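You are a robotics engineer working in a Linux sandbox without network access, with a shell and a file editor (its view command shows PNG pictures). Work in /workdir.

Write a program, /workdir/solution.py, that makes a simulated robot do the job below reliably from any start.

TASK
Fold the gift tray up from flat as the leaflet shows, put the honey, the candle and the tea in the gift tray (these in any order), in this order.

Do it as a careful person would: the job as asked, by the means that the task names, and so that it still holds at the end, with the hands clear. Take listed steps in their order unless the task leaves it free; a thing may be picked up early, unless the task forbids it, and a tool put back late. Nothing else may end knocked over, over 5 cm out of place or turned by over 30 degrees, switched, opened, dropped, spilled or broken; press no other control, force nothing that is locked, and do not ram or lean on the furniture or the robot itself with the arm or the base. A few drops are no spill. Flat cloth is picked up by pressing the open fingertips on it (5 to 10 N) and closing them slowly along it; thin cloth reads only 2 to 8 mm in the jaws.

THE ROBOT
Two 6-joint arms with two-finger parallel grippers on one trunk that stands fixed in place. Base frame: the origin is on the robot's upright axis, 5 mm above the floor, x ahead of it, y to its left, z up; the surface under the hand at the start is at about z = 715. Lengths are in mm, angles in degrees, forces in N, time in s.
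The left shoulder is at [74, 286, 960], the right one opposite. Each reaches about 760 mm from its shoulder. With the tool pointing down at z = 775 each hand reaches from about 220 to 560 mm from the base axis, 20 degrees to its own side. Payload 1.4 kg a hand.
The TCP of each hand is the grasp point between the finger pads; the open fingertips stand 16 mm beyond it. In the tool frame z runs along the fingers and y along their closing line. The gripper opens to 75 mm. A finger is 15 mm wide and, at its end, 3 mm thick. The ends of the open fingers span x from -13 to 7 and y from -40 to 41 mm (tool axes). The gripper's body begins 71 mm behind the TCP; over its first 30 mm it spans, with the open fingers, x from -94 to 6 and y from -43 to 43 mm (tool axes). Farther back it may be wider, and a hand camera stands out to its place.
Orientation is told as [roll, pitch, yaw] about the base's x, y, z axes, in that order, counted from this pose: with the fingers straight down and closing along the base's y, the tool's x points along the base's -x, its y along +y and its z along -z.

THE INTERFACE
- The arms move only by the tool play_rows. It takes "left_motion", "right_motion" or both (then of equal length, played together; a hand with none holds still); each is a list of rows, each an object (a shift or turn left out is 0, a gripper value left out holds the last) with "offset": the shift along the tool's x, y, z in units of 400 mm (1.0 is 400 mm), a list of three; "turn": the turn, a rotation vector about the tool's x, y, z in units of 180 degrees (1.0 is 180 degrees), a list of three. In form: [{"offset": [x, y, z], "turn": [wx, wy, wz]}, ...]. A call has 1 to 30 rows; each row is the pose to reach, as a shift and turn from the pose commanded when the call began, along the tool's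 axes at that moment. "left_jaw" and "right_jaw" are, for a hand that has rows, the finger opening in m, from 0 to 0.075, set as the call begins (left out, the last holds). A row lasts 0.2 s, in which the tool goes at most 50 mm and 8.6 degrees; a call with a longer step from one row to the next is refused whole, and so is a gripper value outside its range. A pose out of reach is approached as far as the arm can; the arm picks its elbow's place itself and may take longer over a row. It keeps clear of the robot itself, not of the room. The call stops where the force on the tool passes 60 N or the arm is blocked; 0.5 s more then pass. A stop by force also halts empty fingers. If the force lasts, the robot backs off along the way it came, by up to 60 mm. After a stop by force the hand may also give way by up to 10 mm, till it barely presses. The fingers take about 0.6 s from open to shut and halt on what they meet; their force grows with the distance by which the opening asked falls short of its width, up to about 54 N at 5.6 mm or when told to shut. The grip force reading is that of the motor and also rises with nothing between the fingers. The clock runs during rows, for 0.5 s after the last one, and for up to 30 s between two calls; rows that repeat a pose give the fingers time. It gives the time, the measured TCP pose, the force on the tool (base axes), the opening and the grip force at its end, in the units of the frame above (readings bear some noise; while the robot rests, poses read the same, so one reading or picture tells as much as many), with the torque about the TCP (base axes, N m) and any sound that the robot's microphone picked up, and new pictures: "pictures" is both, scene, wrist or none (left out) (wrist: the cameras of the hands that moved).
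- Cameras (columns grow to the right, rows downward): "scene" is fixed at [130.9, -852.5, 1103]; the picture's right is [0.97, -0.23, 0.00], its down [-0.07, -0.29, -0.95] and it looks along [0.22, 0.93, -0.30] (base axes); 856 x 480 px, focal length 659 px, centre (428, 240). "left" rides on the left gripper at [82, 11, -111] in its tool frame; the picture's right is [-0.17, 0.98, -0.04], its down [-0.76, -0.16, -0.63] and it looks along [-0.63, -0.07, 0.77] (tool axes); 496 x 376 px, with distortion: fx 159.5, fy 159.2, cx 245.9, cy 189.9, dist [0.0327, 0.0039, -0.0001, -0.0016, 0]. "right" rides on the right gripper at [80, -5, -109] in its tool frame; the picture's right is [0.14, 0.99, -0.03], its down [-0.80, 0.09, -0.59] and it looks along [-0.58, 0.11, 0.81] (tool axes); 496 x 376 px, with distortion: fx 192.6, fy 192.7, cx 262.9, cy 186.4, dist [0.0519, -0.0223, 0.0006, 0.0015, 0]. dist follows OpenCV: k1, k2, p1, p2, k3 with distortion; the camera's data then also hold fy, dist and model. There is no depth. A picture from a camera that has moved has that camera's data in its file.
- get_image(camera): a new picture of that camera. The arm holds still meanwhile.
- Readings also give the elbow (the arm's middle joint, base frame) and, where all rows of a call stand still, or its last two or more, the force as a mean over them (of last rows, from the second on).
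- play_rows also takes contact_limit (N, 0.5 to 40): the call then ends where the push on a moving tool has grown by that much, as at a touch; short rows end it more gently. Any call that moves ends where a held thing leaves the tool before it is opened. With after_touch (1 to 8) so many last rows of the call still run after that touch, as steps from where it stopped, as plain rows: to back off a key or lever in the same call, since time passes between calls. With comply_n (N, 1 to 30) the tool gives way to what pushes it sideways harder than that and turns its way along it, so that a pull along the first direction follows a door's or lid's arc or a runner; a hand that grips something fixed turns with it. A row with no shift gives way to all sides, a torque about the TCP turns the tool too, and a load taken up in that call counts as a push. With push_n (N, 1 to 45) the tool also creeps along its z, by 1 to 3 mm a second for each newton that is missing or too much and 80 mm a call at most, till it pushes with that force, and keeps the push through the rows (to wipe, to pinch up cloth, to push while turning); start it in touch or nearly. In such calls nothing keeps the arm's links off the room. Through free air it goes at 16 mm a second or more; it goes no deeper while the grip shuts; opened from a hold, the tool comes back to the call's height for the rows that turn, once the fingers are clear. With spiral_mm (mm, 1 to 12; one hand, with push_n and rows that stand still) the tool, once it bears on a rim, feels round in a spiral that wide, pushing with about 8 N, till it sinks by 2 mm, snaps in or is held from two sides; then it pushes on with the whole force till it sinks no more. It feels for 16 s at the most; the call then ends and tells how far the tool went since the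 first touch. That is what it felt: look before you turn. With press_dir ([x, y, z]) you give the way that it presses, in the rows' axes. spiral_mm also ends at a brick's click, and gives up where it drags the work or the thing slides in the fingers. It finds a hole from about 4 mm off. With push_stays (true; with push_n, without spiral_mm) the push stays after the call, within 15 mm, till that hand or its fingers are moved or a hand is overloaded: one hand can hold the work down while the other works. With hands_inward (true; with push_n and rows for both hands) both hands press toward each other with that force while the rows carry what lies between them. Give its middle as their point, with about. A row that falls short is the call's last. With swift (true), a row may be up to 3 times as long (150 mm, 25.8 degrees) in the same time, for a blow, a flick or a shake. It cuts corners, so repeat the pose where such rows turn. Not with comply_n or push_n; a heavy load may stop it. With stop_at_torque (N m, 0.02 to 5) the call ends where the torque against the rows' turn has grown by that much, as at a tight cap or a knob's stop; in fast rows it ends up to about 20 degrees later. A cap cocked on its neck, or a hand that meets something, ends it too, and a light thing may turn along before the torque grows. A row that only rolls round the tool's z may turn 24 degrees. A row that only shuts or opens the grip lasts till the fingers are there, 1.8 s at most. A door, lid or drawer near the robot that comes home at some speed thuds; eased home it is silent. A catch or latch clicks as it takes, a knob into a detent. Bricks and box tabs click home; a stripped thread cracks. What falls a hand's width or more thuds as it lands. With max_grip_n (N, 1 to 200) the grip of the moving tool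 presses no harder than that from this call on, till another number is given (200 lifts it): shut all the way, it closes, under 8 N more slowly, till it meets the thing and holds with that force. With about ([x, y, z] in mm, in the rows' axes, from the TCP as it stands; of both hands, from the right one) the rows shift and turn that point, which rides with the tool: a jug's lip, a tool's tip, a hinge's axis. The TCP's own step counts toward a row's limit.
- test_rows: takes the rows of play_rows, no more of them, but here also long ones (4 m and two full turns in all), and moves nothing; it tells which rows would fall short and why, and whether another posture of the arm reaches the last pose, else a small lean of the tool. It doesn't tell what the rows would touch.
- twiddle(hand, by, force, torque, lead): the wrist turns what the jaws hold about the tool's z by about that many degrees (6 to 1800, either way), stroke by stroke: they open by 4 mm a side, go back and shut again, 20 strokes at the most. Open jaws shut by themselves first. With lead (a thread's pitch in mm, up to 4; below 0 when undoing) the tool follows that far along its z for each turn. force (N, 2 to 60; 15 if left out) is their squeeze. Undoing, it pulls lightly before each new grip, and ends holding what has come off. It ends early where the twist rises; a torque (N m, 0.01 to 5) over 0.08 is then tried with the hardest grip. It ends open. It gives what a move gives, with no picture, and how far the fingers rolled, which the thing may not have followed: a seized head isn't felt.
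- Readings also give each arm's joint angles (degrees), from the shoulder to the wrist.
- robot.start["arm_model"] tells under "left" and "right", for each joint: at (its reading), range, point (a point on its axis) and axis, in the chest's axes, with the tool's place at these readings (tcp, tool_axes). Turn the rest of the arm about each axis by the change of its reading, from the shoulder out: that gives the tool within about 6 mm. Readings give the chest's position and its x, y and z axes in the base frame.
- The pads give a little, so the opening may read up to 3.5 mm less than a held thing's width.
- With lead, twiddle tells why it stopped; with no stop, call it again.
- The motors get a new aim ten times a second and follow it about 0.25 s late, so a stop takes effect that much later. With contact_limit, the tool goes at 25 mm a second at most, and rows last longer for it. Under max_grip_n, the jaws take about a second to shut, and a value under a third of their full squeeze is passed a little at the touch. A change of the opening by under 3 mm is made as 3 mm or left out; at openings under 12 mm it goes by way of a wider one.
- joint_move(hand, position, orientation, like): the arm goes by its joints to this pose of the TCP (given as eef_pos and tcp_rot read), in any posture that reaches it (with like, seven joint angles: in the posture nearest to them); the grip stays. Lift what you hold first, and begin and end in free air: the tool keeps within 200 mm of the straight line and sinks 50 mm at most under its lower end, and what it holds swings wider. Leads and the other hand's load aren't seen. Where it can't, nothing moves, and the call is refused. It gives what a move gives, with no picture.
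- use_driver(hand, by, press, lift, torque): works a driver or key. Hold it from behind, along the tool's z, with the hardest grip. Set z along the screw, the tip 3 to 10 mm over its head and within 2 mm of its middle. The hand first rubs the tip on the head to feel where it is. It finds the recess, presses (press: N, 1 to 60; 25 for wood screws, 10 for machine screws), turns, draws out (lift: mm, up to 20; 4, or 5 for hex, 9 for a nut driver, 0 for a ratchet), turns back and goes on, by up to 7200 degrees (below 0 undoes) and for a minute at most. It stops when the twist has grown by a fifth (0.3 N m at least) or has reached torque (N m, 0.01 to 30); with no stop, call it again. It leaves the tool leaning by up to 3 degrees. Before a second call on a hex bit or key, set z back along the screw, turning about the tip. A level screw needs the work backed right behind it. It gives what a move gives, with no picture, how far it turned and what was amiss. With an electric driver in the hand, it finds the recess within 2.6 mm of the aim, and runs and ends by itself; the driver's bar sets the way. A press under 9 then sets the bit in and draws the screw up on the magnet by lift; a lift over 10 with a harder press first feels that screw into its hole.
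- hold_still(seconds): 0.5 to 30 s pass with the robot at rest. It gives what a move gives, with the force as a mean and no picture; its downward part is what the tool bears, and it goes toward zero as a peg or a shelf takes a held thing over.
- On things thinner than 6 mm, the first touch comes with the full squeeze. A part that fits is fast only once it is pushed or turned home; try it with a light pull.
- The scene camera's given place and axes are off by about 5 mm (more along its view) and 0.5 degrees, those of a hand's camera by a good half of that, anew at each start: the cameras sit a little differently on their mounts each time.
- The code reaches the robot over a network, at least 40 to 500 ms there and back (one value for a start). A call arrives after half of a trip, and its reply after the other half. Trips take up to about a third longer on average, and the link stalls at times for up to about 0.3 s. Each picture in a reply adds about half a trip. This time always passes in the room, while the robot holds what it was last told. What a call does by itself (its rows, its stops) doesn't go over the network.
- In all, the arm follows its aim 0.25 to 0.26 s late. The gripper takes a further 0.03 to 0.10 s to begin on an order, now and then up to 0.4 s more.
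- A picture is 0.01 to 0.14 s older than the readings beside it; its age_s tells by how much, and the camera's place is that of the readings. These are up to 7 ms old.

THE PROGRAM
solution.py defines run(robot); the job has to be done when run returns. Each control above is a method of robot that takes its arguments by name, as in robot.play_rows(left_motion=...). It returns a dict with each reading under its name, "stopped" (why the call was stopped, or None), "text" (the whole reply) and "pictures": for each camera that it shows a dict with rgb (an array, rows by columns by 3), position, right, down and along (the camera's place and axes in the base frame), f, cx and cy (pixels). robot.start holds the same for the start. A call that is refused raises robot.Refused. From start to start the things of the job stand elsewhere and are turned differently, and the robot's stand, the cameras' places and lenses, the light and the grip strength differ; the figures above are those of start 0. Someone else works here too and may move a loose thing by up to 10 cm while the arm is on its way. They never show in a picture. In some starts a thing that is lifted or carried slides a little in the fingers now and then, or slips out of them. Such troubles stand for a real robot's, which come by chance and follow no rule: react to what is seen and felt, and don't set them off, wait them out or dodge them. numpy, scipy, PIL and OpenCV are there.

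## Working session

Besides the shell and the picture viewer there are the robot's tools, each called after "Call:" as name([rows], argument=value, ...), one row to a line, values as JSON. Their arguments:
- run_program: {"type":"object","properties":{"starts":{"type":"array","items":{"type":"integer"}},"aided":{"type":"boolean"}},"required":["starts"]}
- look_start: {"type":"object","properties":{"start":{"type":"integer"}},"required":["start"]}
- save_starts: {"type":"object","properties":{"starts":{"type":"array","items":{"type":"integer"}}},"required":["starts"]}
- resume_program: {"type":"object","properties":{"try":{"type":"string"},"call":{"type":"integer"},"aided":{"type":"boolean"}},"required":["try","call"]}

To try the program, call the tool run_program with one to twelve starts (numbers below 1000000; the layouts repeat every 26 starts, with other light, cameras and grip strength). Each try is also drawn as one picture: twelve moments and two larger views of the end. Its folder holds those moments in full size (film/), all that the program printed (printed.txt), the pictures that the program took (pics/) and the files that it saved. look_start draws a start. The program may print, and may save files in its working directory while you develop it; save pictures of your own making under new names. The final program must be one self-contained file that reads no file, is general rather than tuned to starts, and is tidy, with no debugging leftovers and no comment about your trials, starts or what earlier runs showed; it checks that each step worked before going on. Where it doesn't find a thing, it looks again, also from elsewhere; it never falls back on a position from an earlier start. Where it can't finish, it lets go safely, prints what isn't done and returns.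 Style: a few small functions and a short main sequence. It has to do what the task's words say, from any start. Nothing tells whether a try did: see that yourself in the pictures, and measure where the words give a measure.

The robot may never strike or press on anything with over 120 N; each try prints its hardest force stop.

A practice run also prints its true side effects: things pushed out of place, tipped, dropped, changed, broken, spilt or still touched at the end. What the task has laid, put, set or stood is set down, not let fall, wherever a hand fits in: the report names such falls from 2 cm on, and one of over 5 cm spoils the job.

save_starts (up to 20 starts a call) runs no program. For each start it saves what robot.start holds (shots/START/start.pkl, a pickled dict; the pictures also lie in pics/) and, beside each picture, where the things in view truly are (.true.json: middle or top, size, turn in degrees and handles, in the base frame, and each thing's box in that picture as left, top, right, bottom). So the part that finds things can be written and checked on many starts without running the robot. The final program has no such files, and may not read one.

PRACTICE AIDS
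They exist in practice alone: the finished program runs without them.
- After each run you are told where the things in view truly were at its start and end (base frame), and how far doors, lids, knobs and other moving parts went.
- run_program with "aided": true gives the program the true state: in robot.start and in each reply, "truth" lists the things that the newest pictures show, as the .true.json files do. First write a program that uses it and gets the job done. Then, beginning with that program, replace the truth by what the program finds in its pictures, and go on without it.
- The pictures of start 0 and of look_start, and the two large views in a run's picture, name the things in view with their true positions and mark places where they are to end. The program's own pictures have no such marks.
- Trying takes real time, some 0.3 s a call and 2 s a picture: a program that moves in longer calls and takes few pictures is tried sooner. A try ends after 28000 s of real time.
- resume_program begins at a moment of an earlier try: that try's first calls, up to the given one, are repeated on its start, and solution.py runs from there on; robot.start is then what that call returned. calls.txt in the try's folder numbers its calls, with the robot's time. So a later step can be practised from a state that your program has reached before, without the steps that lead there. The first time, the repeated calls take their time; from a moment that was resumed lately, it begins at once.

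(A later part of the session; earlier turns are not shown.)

View /workdir/runs/151_start96/film.png

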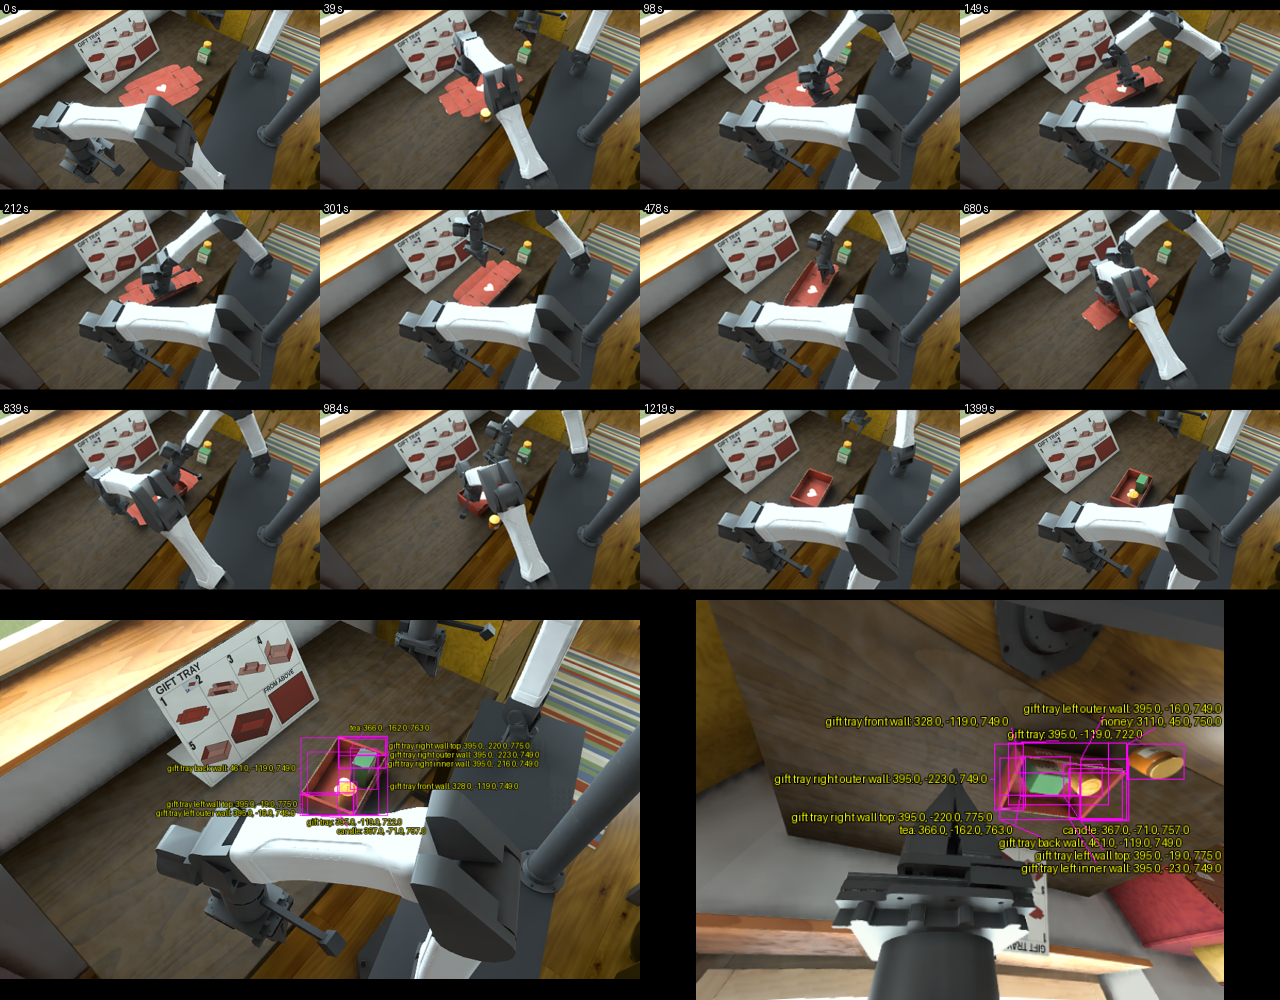

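View /workdir/runs/151_start91/film.png

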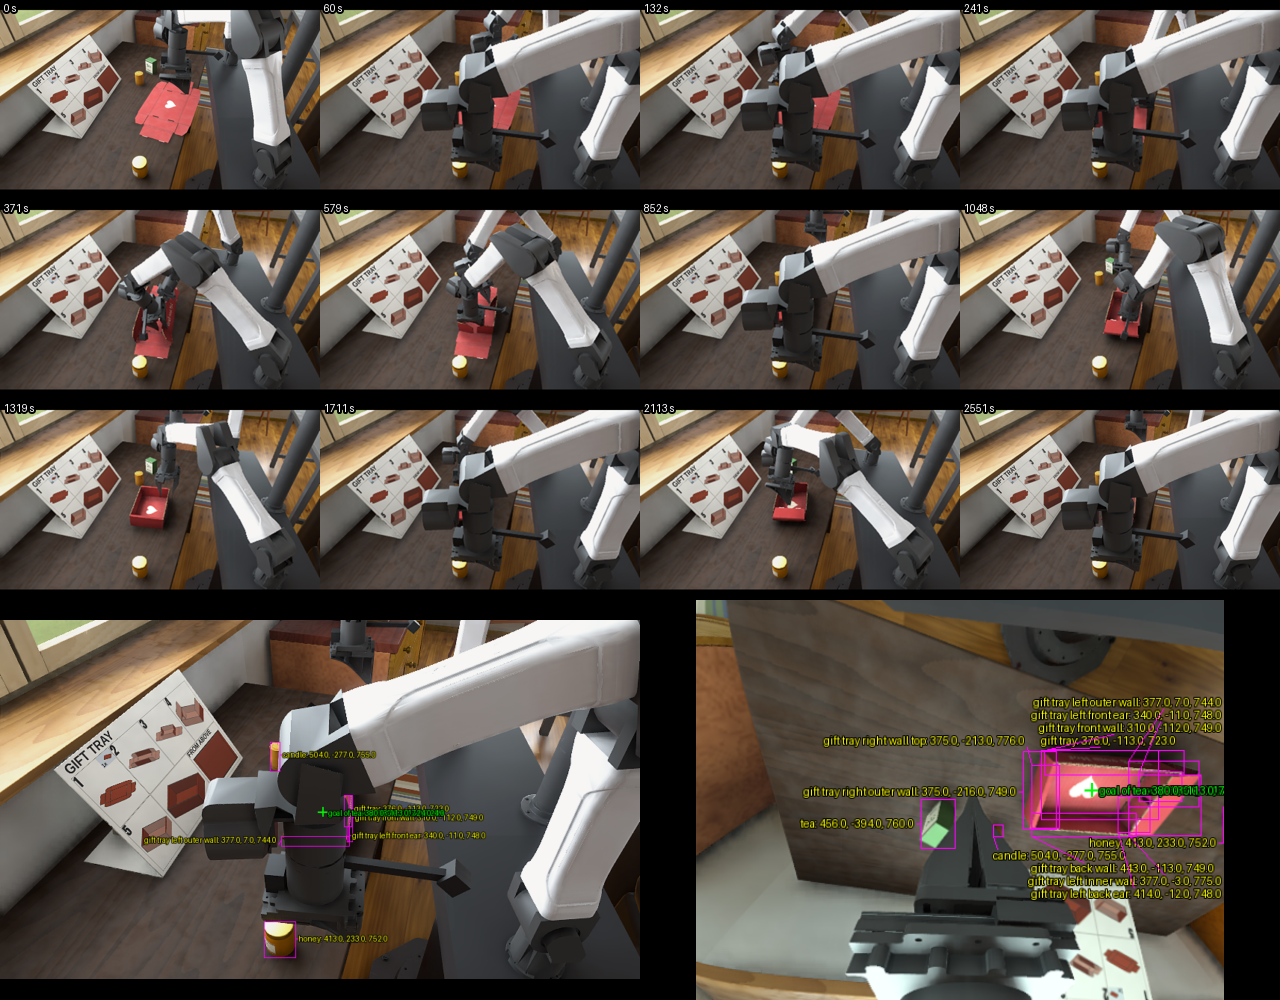

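```bash
cd /workdir && cat src/5_bench.py src/6_strokes.py
```

```text
# ---------------------------------------------------------------- the workplace

CUBE = np.array(list(product((1, -1), repeat=3)))
TIGHT = 0.25  # a clearance under this is worth some trouble to avoid


def rest_pose(arm):
    return hand((290, 345 * arm.side, 930), 0)


def towards_foot(arm, T, lean):
    """A lean of the wrist towards the arm's own foot, which lengthens the reach."""
    way = (arm.foot - T)[:2, 3]
    return lean * way / norm(way)


class Bench:
    """The robot and what it knows of the things on the table."""

    def __init__(self, robot):
        self.robot, self.arms = robot, []
        self.arms += [Arm(robot, name, self.arms) for name in ENDS]
        self.tray, self.things = Tray(pose((380, 0, 720))), {}
        self.tabs = {end + " outer": 0 for end in ENDS}  # how many have clicked into their slots
        self.astray = {}  # items that are no longer where they were last seen
        self.vague = set(GRIPS)  # items that have been seen from afar only
        self.unseen = None  # the arm and panel of a stroke whose outcome has not been looked at
        self.failed = []  # (arm, stroke) that have not worked
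        self.brink = None  # an upright plane behind which there surely is table

    def other(self, arm):
        return self.arms[arm is self.arms[0]]

    def clearance(self, arm, keys, tray, skip, rival):
        """How safely the arm passes these keys: 0 is barely, 1 is with ease. skip names what it may touch."""
        first = -1 if keys[-1].push.any() else 0  # a holding hand is in place before the other one comes
        aims = [(arm.strained(key), key.width) for key in keys[first:] if key.push.any()]
        score = min([arm.margin(key.T) for key in keys] + [arm.margin(T) + 5 for T, _ in aims]) / 8
        if score < 0:
            return score - 5
        passed = [arm.balls(key.T, key.width, key.load) for key in keys]
        A, B = np.vstack(passed[first:] + [arm.balls(*aim) for aim in aims]), np.vstack(passed)
        scores = [1, score, (TRUNK.gap(A) - 12) / 20, ((B[:, 2] - B[:, 3])[B[:, 3] > 4].min() - tray.T[2, 3]) / 8,
                  ((cdist(A[:, :3], rival[:, :3]) - A[:, 3:] - rival[:, 3]).min() - 10) / 20]
        scores += [(thing.gap(B) - 2) / (30 if name in self.vague else 15)
                   for name, thing in self.things.items() if name not in skip]
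        if any(key.load for key in keys):  # a load, whose balls have no radius, tips if it so much as grazes a rim
            scores += [panel.gap(B[B[:, 3] == 0]) / 14 for panel in tray.solids(skip)]
        return min(scores + [(panel.gap(B) + 3) / 8 for panel in tray.solids(skip)])

    def choose(self, options, tray, skip=(), rival=None):
        """The best of (cost, arm, stroke) as (clearance, arm, stroke); a stroke gives the keys for a tray.

        The other arm is taken to be at rest unless rival gives its balls.
        """
        best, choice = -np.inf, None
        resting = {self.other(arm): arm.balls(rest_pose(arm), 0) for arm in self.arms}
        for cost, arm, stroke in sorted(options, key=lambda option: option[0]):
            if 1 - cost <= best:
                break
            clearance = self.clearance(arm, stroke(tray), tray, skip, resting[arm] if rival is None else rival)
            failures = sum(a is arm and s.func is stroke.func and str(s.args) == str(stroke.args)
                           for a, s in self.failed)
            merit = clearance - cost - 0.3 * (clearance < TIGHT) - (clearance < 0) - 0.3 * min(failures, 3)
            if merit > best:
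                best, choice = merit, (clearance, arm, stroke)
        return choice

    def travel(self, arm, key, skip=()):
        """Go to the key by the joints, by a higher way if the straight one is tight."""
        def track(*stops):
            path = []
            for a, b in zip(stops, stops[1:]):
                n = 1 + int(np.abs((b - a) / (3.5, 3.5, 4, 4, 4, 6)).max())
                path += list(np.linspace(a, b, n + 1)[1:])
            return path[:-1] + [end + share * (([start] + path)[-2] - end) for share in (0.4, 0.1, 0, 0)]

        def higher(q, angle):
            return np.clip(q + (0, -angle, 0, angle, 0, 0), arm.limits[:, 0] + 5, arm.limits[:, 1] - 5)

        def ease(path):
            keys = [Key(arm.tip(q), key.width, load=key.load) for q in path]
            return self.clearance(arm, keys, self.tray, skip, rival)

        start, end, other = arm.goal, arm.joints(key.T), self.other(arm)
        rival, home = other.balls(other.target(), other.width), arm.joints(rest_pose(arm))
        routes = [track(start, end)] + [track(start, higher(start, a), *via, higher(end, a), end)
                                        for via in ([], [home]) for a in (8, 16, 26)]
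        enough = min(0.8, ease([start, end]) - 0.1)
        route = next((r for r in routes if ease(r) >= enough), None) or max(routes, key=ease)
        arm.trim = np.zeros(6)
        arm.play([(q, np.zeros(6)) for q in route], key)

    def release(self, arm):
        """Take the hand off the tray if it is holding it down."""
        if arm.push.any():
            self.send_home(self.other(arm))
            arm.follow([Key(arm.target()), Key(raised(arm.target(), 90), speed=100)])

    def send_home(self, arm):
        if steps(arm.target(), rest_pose(arm), 20, 10) > 1:
            self.travel(arm, Key(rest_pose(arm), arm.width * (arm.width > 1)))

    def park(self, arm):
        self.release(arm)
        self.send_home(arm)

    def recover(self):
        """After a stop: let go, rise clear and take up a known pose again, the working hand before the holding one."""
        for arm in sorted(self.arms, key=lambda arm: arm not in (self.unseen or ())) * 2:
            if arm.adrift or self.unseen and not arm.push.any() and arm.here()[2, 3] < self.tray.T[2, 3] + 70:
                arm.let_go(self.tray.T[2, 3] + 110)

    def view(self, camera, near=None, load=None):
        """What a camera sees now, with the hands and their load masked."""
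        picture = self.robot.get_image(camera=camera)["pictures"][camera]
        T, covers = camera_pose(picture), [TRUNK.corners()]
        for arm in self.arms:
            B = arm.balls(arm.here(), arm.width, load if arm.name == camera else None)
            P = B[:, None, :3] + (1.1 * B[:, None, 3:] + 1.5) * (CUBE @ arm.here()[:3, :3].T)
            parts = np.split(P, (13, 26, 38, 41, 43, 45, 51))
            if arm.name == camera:
                T = arm.eye(arm.q, arm.error)
                del parts[4]
            covers += [np.vstack(part) for part in parts if len(part)]
        return View(picture, T, covers, self.tops(near))

    def tops(self, near=None):
        """Where the table is to be expected: round the tray, or round the item near, and behind the brink."""
        P = Solid(self.tray.T, (140, 290, 0)).corners()
        if near:
            P = Solid(pose((*near.T[:2, 3], self.tray.T[2, 3])), (0, 0, 0), 130).corners()
        if self.brink is not None:
            depth = P @ self.brink[:3] + self.brink[3]
            P += np.outer(np.maximum(-depth, max(0, 140 - depth.mean())), self.brink[:3])
        return [P]

    def tray_evidence(self, view):
        bodies = [thing.corners() for thing in self.things.values()]
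        return Evidence(view, view.red, bodies, bodies, ramp(blur(view.yellow + view.green, 3), 0.5, 0.7))

    def hover(self, arm, point, height, heading=0, lean=(0, 0)):
        """Bring the arm's camera over a point, as nearly as it can at this height, heading and lean."""
        def stroke(turn, tilt, extra, _):
            T = hand(point, heading + turn, lean + towards_foot(arm, pose(point), tilt))
            return [Key(raised(pose((*towards_foot(arm, T, 2.5 * tilt), 0)) @ T, height + extra))]

        other = self.other(arm)
        options = [(abs(turn) / 150 + tilt / 80 + extra / 250, arm, partial(stroke, turn, tilt, extra))
                   for turn, tilt, extra in product((0, 25, -25, 50, -50), (0, 10, 20, 30, 45), (0, 40, 90))]
        self.release(arm)
        clearance, _, best = self.choose(options, self.tray, (), other.balls(other.target(), other.width))
        if clearance < 0:
            raise Setback("there is no room for the %s hand to look" % arm.name)
        self.travel(arm, best(self.tray)[0])


# ---------------------------------------------------------------- strokes

def astride(H, x, y, z, roll, width, heading, tilt):
    """The hand closing across the crease H, its inner fingertip at (x, y, z), rolled inwards about the crease."""
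    return H @ pose((x, y, z), (0, roll, 0)) @ hand((-width / 2, 0, abs(tilt) / 10), heading, (0, tilt))


def land(T, width, force, height=90, aside=(0, 0, 0)):
    """Come down on T, from a little aside, and bear on it."""
    above = pose(aside) @ T
    return [Key(raised(above, height), width), Key(raised(above, 40), width, rest=0, speed=80),
            Key(raised(above, 9), width, rest=0, speed=80), Key(raised(T, 7), width, exact=True),
            Key(raised(T, -2), width, speed=25), Key(raised(T, -2), width, -4 * UP),
            Key(raised(T, -2), width, -force * UP, rest=2)]


def hold_stroke(spot, tray):
    """Bear on the base at one end and brace it against the hand that works at the other."""
    keys = land(tray.T @ spot, 0, 32)
    return keys + [Key(keys[-1].T, 0, keys[-1].push[:3] - 3 * np.sign(spot[1, 3]) * tray.T[:3, 1])]


def drag_stroke(route, spot, heading, tilt, tray):
    """Bear on the base and drag the tray along the route; this shifts it but cannot turn it."""
    grip, way = hand((0, spot, 3), heading, (tilt, 0)), (route[-1] - tray.T)[:3, 3]
    slide = [Key(T @ grip, 0, 1.8 * way / norm(way) - 7 * UP, rest=0) for T in route]
    return land(tray.T @ grip, 0, 6) + slide + [Key(slide[-1].T, rest=3), Key(raised(slide[-1].T, 90), speed=100)]


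def wall_stroke(name, spot, heading, tilt, roll, tray):
    """Pin the base with one finger, press the wall's edge with the other and roll the wall up with the hand.

    A flat wall needs a firm grip; the base is then pinned close to the crease, which catches the finger if it slides.
    """
    H, angle, length = tray.hinge(name), tray.angles[name], 53.5
    out, up, flat = length * cos(angle), length * sin(angle), angle < 10
    inset, force = 2.5 if flat else min(50, 72 - out), 32
    shut = dict(jaw=max(13, inset * cos(roll) + 3 - inset * sin(roll) * np.tan(np.radians(75 - roll))),
                grip=34 if flat else 12)

    def at(a, width, z=-0.5):
        return astride(H, inset, spot, z, a, width, heading, tilt)

    def pinned(a, width, share=1, **how):
        """share moves the load from the outer finger (-1) to the inner one (1)."""
        moment = force * width * cos(a) / 2 - np.interp(width, (20, 70), (250, 60))
        return Key(at(a, width), width, np.r_[-force * UP, H[:3, 1] * share * moment], speed=18, **how)

    def span(a):
        rise = np.clip((up + inset * sin(a)) / length, 0, 0.75)
        return min(out + inset, length * np.sqrt(1 - rise ** 2) + inset * cos(a))

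    if flat:
        keys = land(at(-3, 63, 1.5), 63, force, 80) + [pinned(-3, 54, -0.2)]
    else:
        keys = land(at(-3, 75, 1.5), 75, force, 80, H[:3, 0] * min(0, 62 - out - inset))
    keys += [pinned(-3, span(0), 0.7, rest=3, **shut), pinned(1, span(0), rest=3 * flat, **shut)]
    keys += [pinned(a, span(a), rest=8 * (a == roll), **shut) for a in range(8, roll + 1, 8)]
    keys += [Key(at(a, 75), 75, -10 * UP, rest=a == 0) for a in (roll, roll / 2, 0)]
    return keys + [Key(keys[-1].T, 75), Key(raised(keys[-1].T, 80), 75, speed=100)]


def crease_stroke(name, spot, heading, tilt, roll, tray):
    """Press a wall far over with one finger, till the other meets the base, so that it springs back to upright."""
    H, span = tray.hinge(name), 13.5 / sin(roll)

    def key(angle, radius, lean=roll, width=span, force=0, height=0, **how):
        x, _, z = apply(pose(turn=(0, angle, 0)), (-radius, 0, -1.5)) + apply(pose(turn=(0, lean, 0)), (width, 0, 0))
        push = 3.5 * bool(force) * H[:3, 0] - force * UP
        return Key(astride(H, x, spot, z + height, lean, width, heading, tilt), width, push, **how)

    come = [key(40, 50, 0, 65, height=58), key(40, 50, 0, 65), key(80, 35, 12)]
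    press = [key(105, 36, force=1), key(118, 39, force=4), key(130, 40, force=8), key(142, 40, force=15),
             key(155, 40, force=32, rest=20, speed=18), key(150, 40, force=8), key(120, 38)]
    return come + press + come[::-1]


def grip_stroke(name, route, spot, heading, tilt, tray):
    """Take a standing wall by its faces and move the tray along the route with it."""
    def at(T, angle, radius=37):
        wall = T @ PANELS[name].hinge @ pose(turn=(0, angle, 0))
        return wall @ pose((-radius, spot, 0), (0, -90, 0)) @ hand((0, 0, 0), heading, (0, tilt))

    angle, shut = min(90, tray.angles[name] + 5), dict(jaw=0, grip=18)
    first, last = at(tray.T, angle), at(route[-1], angle)
    keys = [Key(at(tray.T, angle, 100), 45), Key(first, 45, exact=True), Key(first, 3, rest=3, **shut)]
    keys += [Key(at(T, angle), 3, rest=0, **shut) for T in route] + [Key(last, 3, **shut)]
    return keys + [Key(last, 50), Key(raised(last, -8), 30), Key(raised(last, 32), 30), Key(raised(last, 32), rest=2)]


def ear_stroke(name, heading, swivel, lean, tray):
    """Sweep an ear far round its crease with the shut fingers, so that it springs back to square."""
    H, angle, up = tray.hinge(name), tray.angles[name], np.sign(PANELS[name].corners[0, 1])
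    low = fingers(0)[fingers(0)[:, 2] > -30]

    def at(a, off=0):
        s = (a + 25) / 181
        T = tray.T @ hand((0, 0, 0), heading + up * swivel * s, lean + 12 * s * (H[:3, 2] @ tray.T[:3, :2]))
        E = H @ pose(turn=(0, a, 0))
        bulge = (low[:, :3] @ T[:3, :3].T @ E[:3, 2] + low[:, 3]).max()
        T[:3, 3] = apply(E, (-48, up * np.interp(a, (0, 65, 90, 150), (12, 26, 24, 14)), -1.5 - off - bulge))
        return T

    keys = [Key(raised(at(angle, 10), 70)), Key(at(angle, 10))]
    keys += [Key(at(a), rest=10 * (a == 156)) for a in np.linspace(angle, 156, 9)]
    return keys + [Key(at(115), rest=0), Key(at(78)), Key(raised(at(78), 65))]


def nudge_stroke(outer, spot, heading, tilt, roll, tray):
    """Slide the shut fingers along the table against the far edge of a flat end flap and curl it up by friction.

    A first small lift leaves the edge just off the table, so that the fingers get a deeper bite for the second.
    """
    H, flat = tray.hinge(outer), tray.bent(dict.fromkeys(family(outer), 0))

    def key(a, off=0, z=0, inward=0, up=0, **how):
        E = flat.bent(dict(zip(family(outer), a * np.array([0.2, 0.4, 0.4])))).frame(family(outer)[-1])
        edge = apply(inv(H) @ E, (-52.2 - off, 0, 0))
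        push = (H @ pose(turn=(0, a * min(1, a / 36), 0)))[:3, :3] @ (inward, 0, up)
        return Key(astride(H, edge[0], spot, edge[2] + z, min(roll, 12 - a / 4), 5, heading, tilt), push=push, **how)

    keys = [key(0, 9, 90), key(0, 9, 45, rest=0), key(0, 9, 6, exact=True), key(0, 9, -2, 0, -3, speed=25),
            key(0, 0, -2, 12.5, -7, rest=3, feels=True), key(0, 0, 5.5, 6.5, 0.3, speed=25),
            key(0, 7, 5.5, speed=25, rest=0), key(0, 7, -2, 0, -3, speed=25), key(0, 0, -2, 10.5, -4, speed=10, rest=0)]
    keys += [key(a, 0, 0, max(8, 11 - a / 12), 0.8 + a / 30, rest=7 * (a == 84), speed=25 if a < 30 else 40)
             for a in range(12, 85, 12)]
    return keys + [key(84, 25), key(0, 30, 110, rest=3)]


def hoist_stroke(outer, heading, tilt, roll, tray):
    """Take the upright far half of an end flap by its faces and draw the near half up with it."""
    H, start = tray.hinge(outer), np.clip(tray.curl(outer) - 90, -25, roll)
    spot = apply(inv(H) @ tray.frame(family(outer)[-1]), (-26, 0, 0))

    def key(share, width, back=0, force=0, **how):
        angle, lean = np.array([tray.angles[outer], start]) * (1 - share) + np.array([95, roll]) * share
        x, _, z = spot if share == 0 else (30 * sin(lean) - 55 * cos(angle), 0, 30 * cos(lean) + 55 * sin(angle))
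        T = astride(H, x, 0, z, lean, 0, heading, tilt) @ pose((0, 0, -back))
        return Key(T, width, H[:3, :3] @ (force * sin(angle), 0, force * cos(angle)), **how)

    keys = [key(0, 45, 60), key(0, 45, exact=True), key(0, 3, rest=3, jaw=0, grip=18)]
    keys += [key(share, 3, 0, 3, rest=8 * (share == 1), jaw=0, grip=18) for share in (0.2, 0.4, 0.6, 0.8, 1)]
    return keys + [key(0.55, 3, jaw=0, grip=18), key(0.55, 45), key(0.55, 45, 45)]


def prop_stroke(name, spot, heading, tilt, tray):
    """Pin the base with one finger and with the other draw a wall that has come to lean outwards back to upright."""
    def at(width, force=0, height=0, **how):
        T = astride(tray.hinge(name), 18, spot, 1.5 + height, 9, width, heading, tilt)
        return Key(T, width, -force * UP, **how)

    keys = land(at(62).T, 62, 10, 80) + [at(width, 10, -2) for width in (52, 42, 34)]
    return keys + [at(25, 10, -2, jaw=22, grip=4, rest=3), at(36, 10, -2), at(36), at(50, height=10), at(50, height=80)]


# Rows of the strokes astride an end: x, z, roll, width, inward push, downward push.
TUCK = [(37, 40, -12, 46), (36, 20, 0, 42), (25, 12, 0, 28), (27, 10, 16, 39)]
WRING = [(23, 11, 16, 34), (18, 12, 8, 25), (10, 13, 0, 12), (9, 12, 8, 15, 0, 5), (9, 12, 14, 20, 0, 9),
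         (9, 12, 18, 23, 0, 10), (9, 12, 18, 23)]


def end_keys(H, heading, tilt, rounds):
    """Keys from rounds of (rows, rows of a wring, grip); the rounds after the first are spare.

    A wring rolls the shut jaws inwards, which draws the inner wall down till its tabs snap into their slots.
    """
    def key(x, z, roll, width=0, inward=0, down=0, **how):
        T = astride(H, x, 0, z, roll, width, heading, tilt)
        return Key(T, width, inward * H[:3, 0] - down * UP, exact=z == 4, **how)

    keys = []
    for i, (rows, wring, grip) in enumerate(rounds):
        keys += [key(*row, spare=i > 0) for row in rows]
        keys += [key(*row, jaw=0, grip=grip, rest=2, spare=i > 0) for row in wring]
        keys += [key(15, wring[-1][1] + 1, 6, 28, spare=i > 0)]
    return keys + [key(41, 15, 0, 75), key(41, 90, 0, 75)]


def end_stroke(outer, heading, tilt, lean, tray):
    """Scoop a lifted end flap upright, pushing close to its top crease; bend it over the ears, tuck it in, wring it."""
    scoop = [(-122, 85, -12), (-122, 45, -12), (-122, 4, -12), (-102, 5, -20), (-82, 26, -lean), (-67, 37, -lean),
             (-60, 12, -lean, 0, 2.5, 0.5), (-52, 28, -lean, 0, 2.2, 1.2), (-36, 46, -28, 15, 1.2, 1.2),
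             (-20, 57, -28, 30, 2, 0.5), (0, 63, -28, 45, 3)]
    over = [(11, 74, -28, 54), (24, 70, -26, 54), (33, 56, -20, 45)]
    return end_keys(tray.hinge(outer), heading, tilt, [(scoop + over + TUCK, WRING, 28), ([], WRING[2:], 45)])


def force_stroke(outer, heading, tilt, lean, roll, height, tray):
    """Raise an end that has sprung open again and press its top down; wring it hard near the top, then low down."""
    scoop = [(-100, 85, -12), (-100, 45, -12), (-100, 4, -12), (-72, 6, -lean), (-50, 6, -lean), (-42, 20, -45),
             (-31, 34, -50)]
    over = [(-13, 55, -50, 55), (4, 76, -50, 55), (28, 74, -44, 48), (29, 66, -50, 48, 4)]
    press = [(20, 50, -50, width, 11, down) for width, down in ((27, 6), (27, 20), (27, 35), (21, 35), (21, 12))]
    tuck = [(21, 54, -50, 36, 3), (24, 42, -25, 29, 2), (19, height, 0, 27)]
    wring = [(9, height, a, 10 + a / 3, 0, 0.9 * a) for a in np.linspace(0, roll, 5)] + [(9, height, roll, 16, 0, 9)]
    return end_keys(tray.hinge(outer), heading, tilt, [(scoop + over + press + tuck, wring, 200), (TUCK, WRING, 45)])


def seat_stroke(outer, heading, tilt, tray):
    """Press on the top of a shut end, so that its tabs go right home."""
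    T = tray.hinge(outer) @ hand((6, 0, 56), heading, (0, tilt))
    return land(T, 0, 27, 60) + [Key(raised(T, -2), push=-27 * UP, rest=8), Key(T), Key(raised(T, 60))]


# ---------------------------------------------------------------- plans: lists of (clearance, arm, stroke)

TILTS = (0, 10, -10, 20, -20)
SPOTS = (0, 35, -35, 70, -70)


def plan_wall(bench, name, tray):
    variants = product(bench.arms, SPOTS, (90, -90), TILTS[:1 if tray.angles[name] < 5 else 5], (40, 32))
    options = [(abs(spot) / 600 + abs(tilt) / 50 - roll / 30, arm,
                partial(wall_stroke, name, spot, heading, tilt, roll)) for arm, spot, heading, tilt, roll in variants]
    return [bench.choose(options, tray, family(name))]


def with_holder(bench, arm, options, tray, skip, swing=()):
    """Have the other arm hold the base down at its own end, clear of the working arm and of the balls in swing."""
    holder = bench.other(arm)
    places = product(((0, 0), (0, -12), (20, -24), (-25, 0)), ((62, 0), (62, 12), (55, 24)), range(-90, 61, 30))
    spots = [hand((x, y * holder.side, 3 + np.hypot(back, lean) / 7), heading * holder.side, (back, lean * holder.side))
             for (x, back), (y, lean), heading in places]
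    holds = [(2 * norm(T[:2, 2]) + abs(apply(T, (-22, 0, -55))[0]) / 80 - 0.6 * holder.bears_on(tray.T @ T),
              holder, partial(hold_stroke, T)) for T in spots]
    spot = min(spots, key=lambda T: apply(T, (-45, 0, -180)) @ (0.3, -holder.side, 0))  # the one most out of the way
    for _ in range(2):
        job = bench.choose(options, tray, skip, holder.balls(tray.T @ spot, 0))
        swept = [arm.balls(key.T, key.width) for key in job[2](tray)]
        hold = bench.choose(holds, tray, (), np.vstack([*swept, *swing]))
        spot = hold[2].args[0]
        if job[0] > 0.7:
            break
    return [hold, job]


def plan_crease(bench, name, tray):
    def plan(arm):
        own = arm.side * PANELS[name].hinge[1, 1]
        options = [(spot / 300 + abs(tilt) / 50 - roll / 60, arm,
                    partial(crease_stroke, name, own * spot, heading, tilt, roll))
                   for spot, heading, tilt, roll in product((45, 65, 85), (90, -90), TILTS, (22, 16))]
        return with_holder(bench, arm, options, tray, family(name), swing)

    edge = np.linspace((-53.5, -100, 0), (-53.5, 100, 0), 21)
    swing = [(*p, -8) for a in range(95, 156, 12) for p in apply(tray.bent({name: a}).frame(name), edge)]
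    return max(map(plan, bench.arms), key=ease)


def plan_ear(bench, name, tray):
    end, wall, _ = name.split()
    arm, sense = bench.arms[end == "right"], np.sign(PANELS[name].corners[0, 1])
    leans = [(0, 0)] + [(size, way) for size in (12, 24) for way in range(0, 360, 45)]
    options = []
    for heading, swivel, (size, way) in product(arm.side * np.arange(0, 136, 15), (0, 45), leans):
        angles = np.array([0, 30, 156, 156])
        askew = heading + sense * (swivel * angles / 156 - angles) - (0 if wall == "front" else 180)
        leading = np.maximum(0, cos(askew) - 0.15).sum()  # the fingers' sloping side should trail
        options.append((size / 100 + swivel / 600 + leading / 4, arm,
                        partial(ear_stroke, name, heading, swivel, size * np.array([cos(way), sin(way)]))))
    return with_holder(bench, arm, options, tray, [name])


def plan_nudge(bench, outer, tray):
    arm, variants = bench.arms["right" in outer], product((0, 10, -10), (1, -1), (88, 82, 95), TILTS, (12, 6, 0))
    options = [(abs(spot) / 200 + abs(heading - 88) / 200 + abs(tilt) / 30 - roll / 25, arm,
                partial(nudge_stroke, outer, spot, side * heading, tilt, roll))
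               for spot, side, heading, tilt, roll in variants]
    return with_holder(bench, arm, options, tray, family(outer))


def plan_hoist(bench, outer, tray):
    arm = bench.arms["right" in outer]
    options = [(abs(tilt) / 50 - roll / 60, arm, partial(hoist_stroke, outer, heading, tilt, roll))
               for heading, tilt, roll in product((90, -90), TILTS, (20, 10, 0))]
    return with_holder(bench, arm, options, tray, family(outer))


def plan_prop(bench, name, tray):
    options = [(abs(tilt) / 50 + abs(spot) / 300, arm, partial(prop_stroke, name, spot, heading, tilt))
               for arm, spot, heading, tilt in product(bench.arms, SPOTS[:3], (90, -90), TILTS)]
    return [bench.choose(options, tray, [name])]


def plan_end(bench, outer, tray):
    arm, variants = bench.arms["right" in outer], list(product((90, -90), TILTS, (42, 35, 28)))
    if tray.curl(outer) < 68 and tray.angles[outer] < 20:
        options = [(abs(tilt) / 50 - lean / 40, arm, partial(end_stroke, outer, heading, tilt, lean))
                   for heading, tilt, lean in variants]
    else:
        height = (39, 43, 36, 46)[sum(stroke.func is force_stroke for _, stroke in bench.failed) % 4]
        options = [(abs(tilt) / 50 - lean / 40 - roll / 16, arm,
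                    partial(force_stroke, outer, heading, tilt, lean, roll, height))
                   for (heading, tilt, lean), roll in product(variants, (24, 18))]
    return with_holder(bench, arm, options, tray, [name for name in PANELS if arm.name in name])


def plan_seat(bench, outer, tray):
    options = [(abs(tilt) / 50 + abs(turn) / 100, arm, partial(seat_stroke, outer, heading + turn, tilt))
               for arm, heading, turn, tilt in product(bench.arms, (0, 180), (0, 25, -25), TILTS[:3])]
    return [bench.choose(options, tray, PANELS)]


def plan_move(bench, route, tray):
    """Move the tray by a standing wall, or else by dragging it."""
    if tray.standing():
        options = [(abs(spot) / 600 + abs(tilt) / 70, arm, partial(grip_stroke, wall, route, spot, heading, tilt))
                   for wall, arm, spot, heading, tilt in product(tray.standing(), bench.arms, SPOTS, (90, -90), TILTS)]
        return [bench.choose(options, tray, PANELS)]
    options = [(abs(spot) / 200 + abs(tilt) / 60, arm, partial(drag_stroke, route, spot, heading, tilt))
               for arm, spot, heading, tilt in product(bench.arms, (0, 40, -40), range(-90, 91, 30), (0, -15, -30))]
    return [bench.choose(options, tray)]


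def ease(plan):
    return min(clearance for clearance, _, _ in plan)


def awkwardness(T):
    """How far a pose of the tray is from the one that both arms reach best."""
    return norm(((T[0, 3] - 385) / 40, T[1, 3] / 150, bearing(T[:3, 0]) / 14))


def routes(bench):
    """Ways to unlike poses on which the tray touches nothing and stays on the table, the handiest first."""
    tray = bench.tray
    rim, body = (apply(inv(tray.T), tray.rim(names)) for names in (PANELS, WALLS))

    def room(T):
        balls = np.c_[apply(T, rim * (1, 1, 0.4)), np.zeros(len(rim))]
        on_table = (apply(T, body) @ bench.brink[:3]).min() + bench.brink[3]
        return np.array([thing.gap(balls) for thing in bench.things.values()] + [on_table + 18])

    moves = sorted(product((-15, 0, 15), (-20, 0, 20), (-6, 0, 6) if tray.standing() else (0,)), key=np.count_nonzero)
    found, seen = [((0, 0, 0), [tray.T], np.minimum(room(tray.T) - 2, 18))], {(0, 0, 0)}
    for (x, y, a), route, needed in found:
        for cell in [(x + dx, y + dy, a + da) for dx, dy, da in moves]:
            if cell not in seen and abs(cell[0]) <= 135 and abs(cell[1]) <= 180 and abs(cell[2]) <= 54:
                seen.add(cell)
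                T = pose((*cell[:2], 0)) @ tray.T @ pose(turn=(0, 0, cell[2]))
                gaps = room(T)
                if (gaps >= needed).all():
                    found.append((cell, route + [T], np.maximum(needed, np.minimum(gaps - 4, 12))))
    given = []
    for cell, route, _ in sorted(found, key=lambda f: awkwardness(f[1][-1]) + norm(f[0][:2]) / 150):
        if all((np.abs(np.subtract(cell, other)) > (20, 25, 7)).any() for other in given):
            given.append(cell)
            yield route
```

```bash
cd /workdir && cat mk.sh && cat src/state.py && cat src/2_arm.py
```

```text
# usage: mk.sh [HELP(0/1)] [RESUME] [experiment file] ; mk.sh final
cd /workdir
cat src/[1-9]_*.py > solution.py
[ "$1" = final ] && exit
printf '\n\nHELP = %s; RESUME = "%s"\n' "${1:-0}" "$2" >> solution.py
cat src/state.py src/debug.py $3 >> solution.py
python3 -c "import solution"

import pickle, traceback, time, copy
np.set_printoptions(precision=1, suppress=True, linewidth=220)
GAUGE = np.eye(4)
def freeze(b):
    b.gauge = GAUGE
    return copy.deepcopy(dict(arms=[{k: v for k, v in vars(a).items() if k not in ('robot', 'reply', 'pair')} for a in b.arms], tray=vars(b.tray), things={n: vars(t) for n, t in b.things.items()}, astray={n: vars(t) for n, t in b.astray.items()},
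                rest={k: v for k, v in vars(b).items() if k not in ('robot', 'arms', 'tray', 'things', 'astray', 'unseen', 'failed')}))
def build(c, d):
    o = c.__new__(c); vars(o).update(copy.deepcopy(d)); return o
def thaw(robot, d):
    b = build(Bench, d['rest']); b.robot = robot; b.unseen = None; b.failed = []; vars(b).setdefault('vague', set()); b.arms = [build(Arm, a) for a in d['arms']]; b.tray = build(Tray, d['tray']); b.things = {n: build(Solid, t) for n, t in d['things'].items()}
    b.astray = {n: build(Solid, t) for n, t in d.get('astray', {}).items()}; vars(b).setdefault('tabs', {'left outer': 2 * (b.tray.angles['left outer'] > 80), 'right outer': 2 * (b.tray.angles['right outer'] > 80)})
    b.tray = b.tray.bent({n: 90 for n in PANELS if b.tabs.get(n.split()[0] + ' outer', 0) > 1})
    for a in b.arms: a.robot = robot; a.pair = b.arms
    GAUGE[:] = getattr(b, 'gauge', np.eye(4))
    return b
def true_tray(T):
    t = T['gift tray']; flip = t['yaw'] > 0
    sw = {'left': 'right', 'right': 'left', 'front': 'back', 'back': 'front'} if flip else {}
    sw.update(outer='outer wall', top='wall top', inner='inner wall')
    return Tray(pose(np.array(t['centre']) - [0, 0, 1.5], (0, 0, (t['yaw'] + 180) % 180 - 90)), {n: T.get(' '.join(sw.get(w, w) for w in n.split()), {'now': 0})['now'] for n in PANELS}, 1 - 2 * flip)
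def true_item(T, n):
    t = T[n]; h = np.array(t['size']) / 2; F = pose(t['centre'], (0, 0, t['yaw']))
    return Solid(F, h) if n == 'tea' else Solid(F, (0, 0, h[2]), h[0])
def short(n): return ''.join(w[0] for w in n.split()).upper()
def P(T): return '(%d,%d,%d)' % (T[0, 3], T[1, 3], round(bearing(T[:3, 0])))
def tray_report(tray, T):
    t = true_tray(T); D = inv(GAUGE @ t.T) @ tray.T
    return '%s d%s %.1f tilt%d ' % (P(t.T), D[:3, 3], bearing(D[:3, 0]), T['gift tray']['tilt']) + ' '.join('%s=%d%+d' % (short(n), a, round(tray.angles[n] - a)) for n, a in t.angles.items() if abs(a) > 1 or abs(tray.angles[n]) > 1)
def item_report(s, T, n):
    if n not in T: return '%s %s %s r%d' % (n, P(s.T), s.half * 2, s.radius)
    t = true_item(T, n)
    return '%s %s d%s size%s r%.1f yaw%d tilt%d' % (n, P(t.T), (s.T - GAUGE @ t.T)[:3, 3], 2 * (s.half - t.half), s.radius - t.radius, (bearing(s.T[:3, 0]) - bearing(t.T[:3, 0]) + 90) % 180 - 90 if n == 'tea' else 0, T[n]['tilt'])
# ---------------------------------------------------------------- the arms

JOINTS = [0, 1, 3, 4, 5, 6]
STIFFNESS = np.radians([80e3, 80e3, 80e3, 10e3, 10e3, 10e3])  # of the motors, N mm a degree
FLEX = np.array([0.12, 0.11, 0.09, 0.1, 0.37, 0.45]) / 1000  # beyond the motors, degrees a N mm
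MOST_GIVE = 170
TIP = pose((1, 0, 16))
# Balls that fill a finger (x, z, radius) and the palm, wrist and camera (x, y, z, radius), from the fingertips.
FINGER = np.array([(4, -2, 2), (3, -14, 2.5), (3, -28, 3.3), (0, -42, 6), (-3, -56, 9), (-6, -70, 12), (-5, -2, 2),
                   (-15, -14, 2.5), (-26, -28, 3.3), (-36, -42, 5), (-50, -56, 6), (-70, -68, 7), (-88, -74, 7)])
PALM = np.array([(x, y, -92, 12) for x in (-85, -58, -32, -5) for y in (-31, 0, 31)]
                + [(-45, 0, z, 31) for z in (-130, -158, -186)] + [(50, 0, -118, 10), (95, 0, -132, 22)])


def forward(side, q):
    """The TCP's pose, the joints' axes and a point on each of them."""
    links = [((60, 300 * side, 960), (0, 0, -side)), ((20.1, 0, 0), (0, 1, 0)), ((0, 0, 264), (0, 1, 0)),
             ((-60, 0, 245), (0, 1, 0)), ((0, 0, 74.4), (-side, 0, 0)), ((0, 0, 0), (0, 0, -side))]
    T, axes, points = np.eye(4), [], []
    for (offset, axis), angle in zip(links, q - np.array([0, 0, 0, 0, 90, 0])):
        T = T @ pose(offset, np.multiply(axis, angle))
        axes.append(T[:3, :3] @ axis)
        points.append(T[:3, 3])
    return T @ pose((44, 0, 166)), np.array(axes), np.array(points)


def inverse(side, T):
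    """The joint angles for a pose of the TCP; out of reach, the elbow comes out straight."""
    wrist = apply(T, (-44, 0, -166)) - (60, 300 * side, 960)
    R = pose(turn=(0, 0, -bearing(wrist))) @ T
    pitch = bearing((R[2, 2], R[0, 2])) % 360
    r, z = norm(wrist[:2]) - 20.1 - 74.4 * sin(pitch), wrist[2] - 74.4 * cos(pitch)
    upper, fore = 264, np.hypot(60, 245)
    bend = np.degrees(np.arccos(np.clip((r * r + z * z - upper ** 2 - fore ** 2) / (2 * upper * fore), -1, 1)))
    shoulder = bearing((z, r)) - bearing((upper + fore * cos(bend), fore * sin(bend)))
    elbow = bend + bearing((245, 60))
    return np.array([-side * bearing(wrist), shoulder, elbow, pitch - shoulder - elbow,
                     90 + side * bearing((norm(R[1, :2]), R[1, 2])), -side * bearing((R[1, 1], R[1, 0]))])


def fingers(width):
    x, z, r = FINGER.T
    return np.vstack([np.c_[x, side * (width / 2 + r), z, r] for side in (1, -1)])


class Key:
    """A pose on a stroke, with the opening there and the push (force, moment) that the fingertips exert.

    jaw is the opening asked for, if less than width. With rest=0 the move flows on into the next key.
    load is the item in the jaws, placed from the fingertips; they keep their hold on it.
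    A spare key is left out once the stroke has clicked. The keys after one that feels shift with where it touched.
    """

    def __init__(self, T, width=0, push=(0, 0, 0), jaw=None, grip=200, rest=1, speed=60, exact=False, load=None,
                 spare=False, feels=False):
        self.T, self.width, self.push, self.load = T, width, np.r_[push, 0.0, 0.0, 0.0][:6], load
        self.jaw, self.grip = width if jaw is None else jaw, grip
        self.rest, self.speed, self.exact, self.spare, self.feels = rest, speed, exact, spare, feels


class Arm:
    """One soft arm: takes true fingertip poses and allows for its joints' errors, sag and friction."""

    def __init__(self, robot, name, pair):
        self.robot, self.name, self.pair = robot, name, pair
        self.side = 1 if name == "left" else -1
        self.foot = pose((60, 300 * self.side, 920))
        self.limits = np.array(robot.start["arm_model"][name]["range"])[JOINTS]
        self.limits[2, 0] = 25
        self.error = np.zeros(18)  # of the joints' zeros, the foot's pose and the camera's pose
        self.clicks, self.adrift = 0, True
        self.note(robot.start)
        self.take_up()
        self.mount = inv(self.reading @ TIP) @ camera_pose(robot.start["pictures"][name])

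    def note(self, reply):
        turn = Rotation.from_euler("xyz", reply[self.name + "_tcp_rot"], degrees=True).as_rotvec()
        self.reading = pose(reply[self.name + "_eef_pos"], np.degrees(turn)) @ hand((0, 0, 0), 0)
        self.q = inverse(self.side, self.reading)
        self.width, self.squeeze = reply[self.name + "_gripper_width"], reply[self.name + "_gripper_force"]
        self.reply = reply

    def take_up(self):
        """Take the pose that is read for the one commanded."""
        self.sent, self.goal, self.motor = self.reading, self.q, self.q
        self.sense, self.trim, self.push = np.zeros(6), np.zeros(6), np.zeros(6)

    def anchor(self):
        """Command the pose that is read, so that later rows start from a known pose."""
        reply = self.robot.joint_move(hand=self.name, position=self.reply[self.name + "_eef_pos"],
                                      orientation=self.reply[self.name + "_tcp_rot"],
                                      like=self.reply[self.name + "_joint angles"])
        self.take_up()
        self.note(reply)
        self.adrift = False

    def let_go(self, height):
        """Stop pushing, open unless shut and rise straight to this height, from wherever a stop has left the hand."""
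        width = max(self.width + 16, 64) * (self.width > 1)
        for rise in (0, 1):
            self.anchor()
            with suppress(Setback):
                T = self.target()
                self.follow([Key(raised(T, rise * max(0, height - T[2, 3])), width)])
        self.anchor()

    def torque(self, q, push, point=TIP):
        """The joints' torques for a push, cut down where the arm would give so far that it counts as blocked."""
        T, axes, points = forward(self.side, q)
        levers = np.cross(axes, (T @ point)[:3, 3] - points)
        torque = levers @ push[:3] + axes @ push[3:]
        return torque * MOST_GIVE / max(MOST_GIVE, norm(np.radians(torque / STIFFNESS) @ levers))

    def sag(self, q):
        return FLEX * self.torque(q, np.array([0, 0, -15, 0, 0, 0]), pose((-35, 0, -130)))

    def stance(self, error):
        return self.foot @ twist(error[6:12]) @ inv(self.foot)

    def tip(self, q, error=None):
        """Where the fingertips truly are when the joints read q."""
        error = self.error if error is None else error
        return self.stance(error) @ forward(self.side, q + error[:6] + self.sag(q))[0] @ TIP

    def eye(self, q, error):
        return self.tip(q, error) @ self.mount @ twist(error[12:])

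    def posture(self, T):
        """The true joint angles with the fingertips at T."""
        return inverse(self.side, inv(self.stance(self.error)) @ T @ inv(TIP))

    def joints(self, T):
        q = self.posture(T) - self.error[:6]
        return q - self.sag(q)

    def strained(self, key):
        """Where the fingertips would go if nothing bore the key's push."""
        q = self.joints(key.T)
        return self.tip(q + self.torque(q, key.push) * (FLEX + 1 / STIFFNESS))

    def margin(self, T):
        q = self.posture(T) - self.error[:6]
        return min((q - self.limits[:, 0]).min(), (self.limits[:, 1] - q).min())

    def target(self):
        return self.tip(self.goal)

    def here(self):
        return self.tip(self.q - FLEX * self.torque(self.q, self.push))

    def bears_on(self, T):
        return self.push.any() and steps(self.target(), T, 15, 8) == 1

    def balls(self, T, width, load=None):
        """Balls that fill the fingers, palm, wrist, camera, wrist motor and forearm, in that order, and the load."""
        _, axes, points = forward(self.side, self.posture(T))
        body = np.vstack([fingers(width), PALM])
        body[:, :3] = apply(T, body[:, :3])
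        motor = [(*(points[4] + self.side * axes[4] * s), r) for s, r in ((40, 31), (72, 36))]
        forearm = [(*p, 38) for p in np.linspace(points[3], points[2], 6)]
        return np.vstack([body, motor, forearm] + [(*p, 0) for p in (apply(T, load.corners()) if load else [])])

    def command(self, q, push):
        """The TCP pose to ask for, so that the joints come to rest at q under this push."""
        torque = self.torque(q, push)
        motor = q + FLEX * torque
        self.sense = np.clip(self.sense + (motor - self.motor) / 0.1, -1, 1)
        self.goal, self.push, self.motor = q, push, motor
        points = forward(self.side, q)[2]
        friction = np.array([0.4, norm((points[4] - points[1])[:2]) / 300, 0.8, 0.7, 0.62, 0.62])
        aim = motor + self.sense * friction + self.trim + torque / STIFFNESS
        aim += np.array([0, -0.5, 1, -0.5, 0, 0]) * max(0, self.limits[2, 0] + 1 - aim[2])  # short of reach, not aside
        return forward(self.side, np.clip(aim, *(self.limits + (1, -1)).T))[0]

    def play(self, track, key=None):
        """Go through a list of (joint angles, push), one row or more for each, with the jaws set as for key."""
        poses = [self.sent]
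        for q, push in track:
            A, B = poses[-1], self.command(q, push)
            n = steps(A, B, 48, 8.3)
            poses += [blend(A, B, (i + 1) / n) for i in range(n)]
        for i in range(1, len(poses), 30):
            shifts = inv(self.sent) @ np.array(poses[i:i + 30])
            call = {self.name + "_motion": [{"offset": (T[:3, 3] / 400).tolist(), "turn": (rotvec(T) / 180).tolist()}
                                            for T in shifts]}
            if key and not key.load:
                call.update({self.name + "_jaw": float(np.clip(key.jaw, 0, 75)) / 1000, "max_grip_n": key.grip})
            self.note(self.robot.play_rows(**call))
            self.sent = poses[i:i + 30][-1]
            self.clicks += self.reply["text"].count("click")
            if self.reply["stopped"] or "out of reach" in self.reply["text"]:
                return self.halted(track, key)

    def halted(self, track, key):
        """A stop has halted both arms on this track; go on only if it was card that slid off a pad."""
        for arm in self.pair:
            arm.note(self.reply)
            arm.take_up()
            arm.adrift = True
        if "held thing" not in self.reply["text"] or not key or key.load:
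            raise Setback(self.reply["stopped"] or "the %s arm fell short of a pose" % self.name)
        self.play(track[1 + np.argmin([norm(q - self.q) for q, _ in track]):], key)

    def follow(self, keys):
        """Move through the keys in straight lines."""
        track, T, push, clicks = [], self.target(), self.push, self.clicks
        for key in keys:
            if key.spare and self.clicks > clicks and self.squeeze < 8:
                continue
            presses = key.push[2] < -20 <= push[2] or key.jaw < key.width
            if presses and (self.here() - self.target())[2, 3] > 14:
                self.adrift = True
                raise Setback("the %s hand is held up above the place where it is to press" % self.name)
            n = steps(T, key.T, key.speed / 5, min(key.speed / 12, 7))
            for i in range(1, n + key.rest + 1):
                share = min(1, i / min(3, n + key.rest))
                track.append((self.joints(blend(T, key.T, min(1, i / n))), push + share * (key.push - push)))
            T, push = key.T, key.push
            if key.rest:
                self.play(track, key)
                track = []
            if key.exact:
                self.settle()
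            for later in keys[keys.index(key) + 1:] if key.feels else ():
                later.T = pose(np.clip((self.here() - T)[:3, 3], (-12, -12, -6), (12, 12, 4))) @ later.T

    def set_jaws(self, width):
        self.play([(self.goal, self.push)], Key(self.target(), width))

    def close_on(self, width, force):
        """Close step by step on a thing about this wide till the grip passes force; one go would crush a carton.

        The jaws move by whole millimetres, three at least, so for a light grip they gain one at a time by opening in
        between. They are asked for a little less than they will go: if they end short of an order, they snap at it.
        """
        order = self.width
        while order > width - 14:
            if force < 5 and self.width < width + 11:
                self.set_jaws(self.width + 3)
                order = min(order - 0.1, np.clip(order - 1, self.width - 3.75, self.width - 3.55))
            else:
                order = min(order - 0.1, self.width - 3)
            self.set_jaws(order)
            if self.squeeze > force:
                return
        self.adrift = True
        raise Setback("there is nothing between the fingers")

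    def holds(self):
        """Whether a thing is in the jaws; a light grip takes a few readings, or closing a little, to tell."""
        for key in (None, None, Key(self.target(), self.width - 3)):
            if self.squeeze < 0.55:
                self.play([(self.goal, self.push)], key)
        return self.squeeze > 0.55

    def settle(self):
        """Work off what friction has left between the goal and the reading."""
        for _ in range(3):
            if distance(self.here(), self.target()) > 1.2:
                miss = self.motor - self.q
                short = miss * self.sense > 0
                self.trim = np.clip(self.trim + np.where(short, miss, 0), -1, 1)
                self.sense = np.where(~short & (np.abs(miss) > 0.1), 0.8 * np.sign(miss), self.sense)
                self.play([(self.goal, self.push)] * 2)
```

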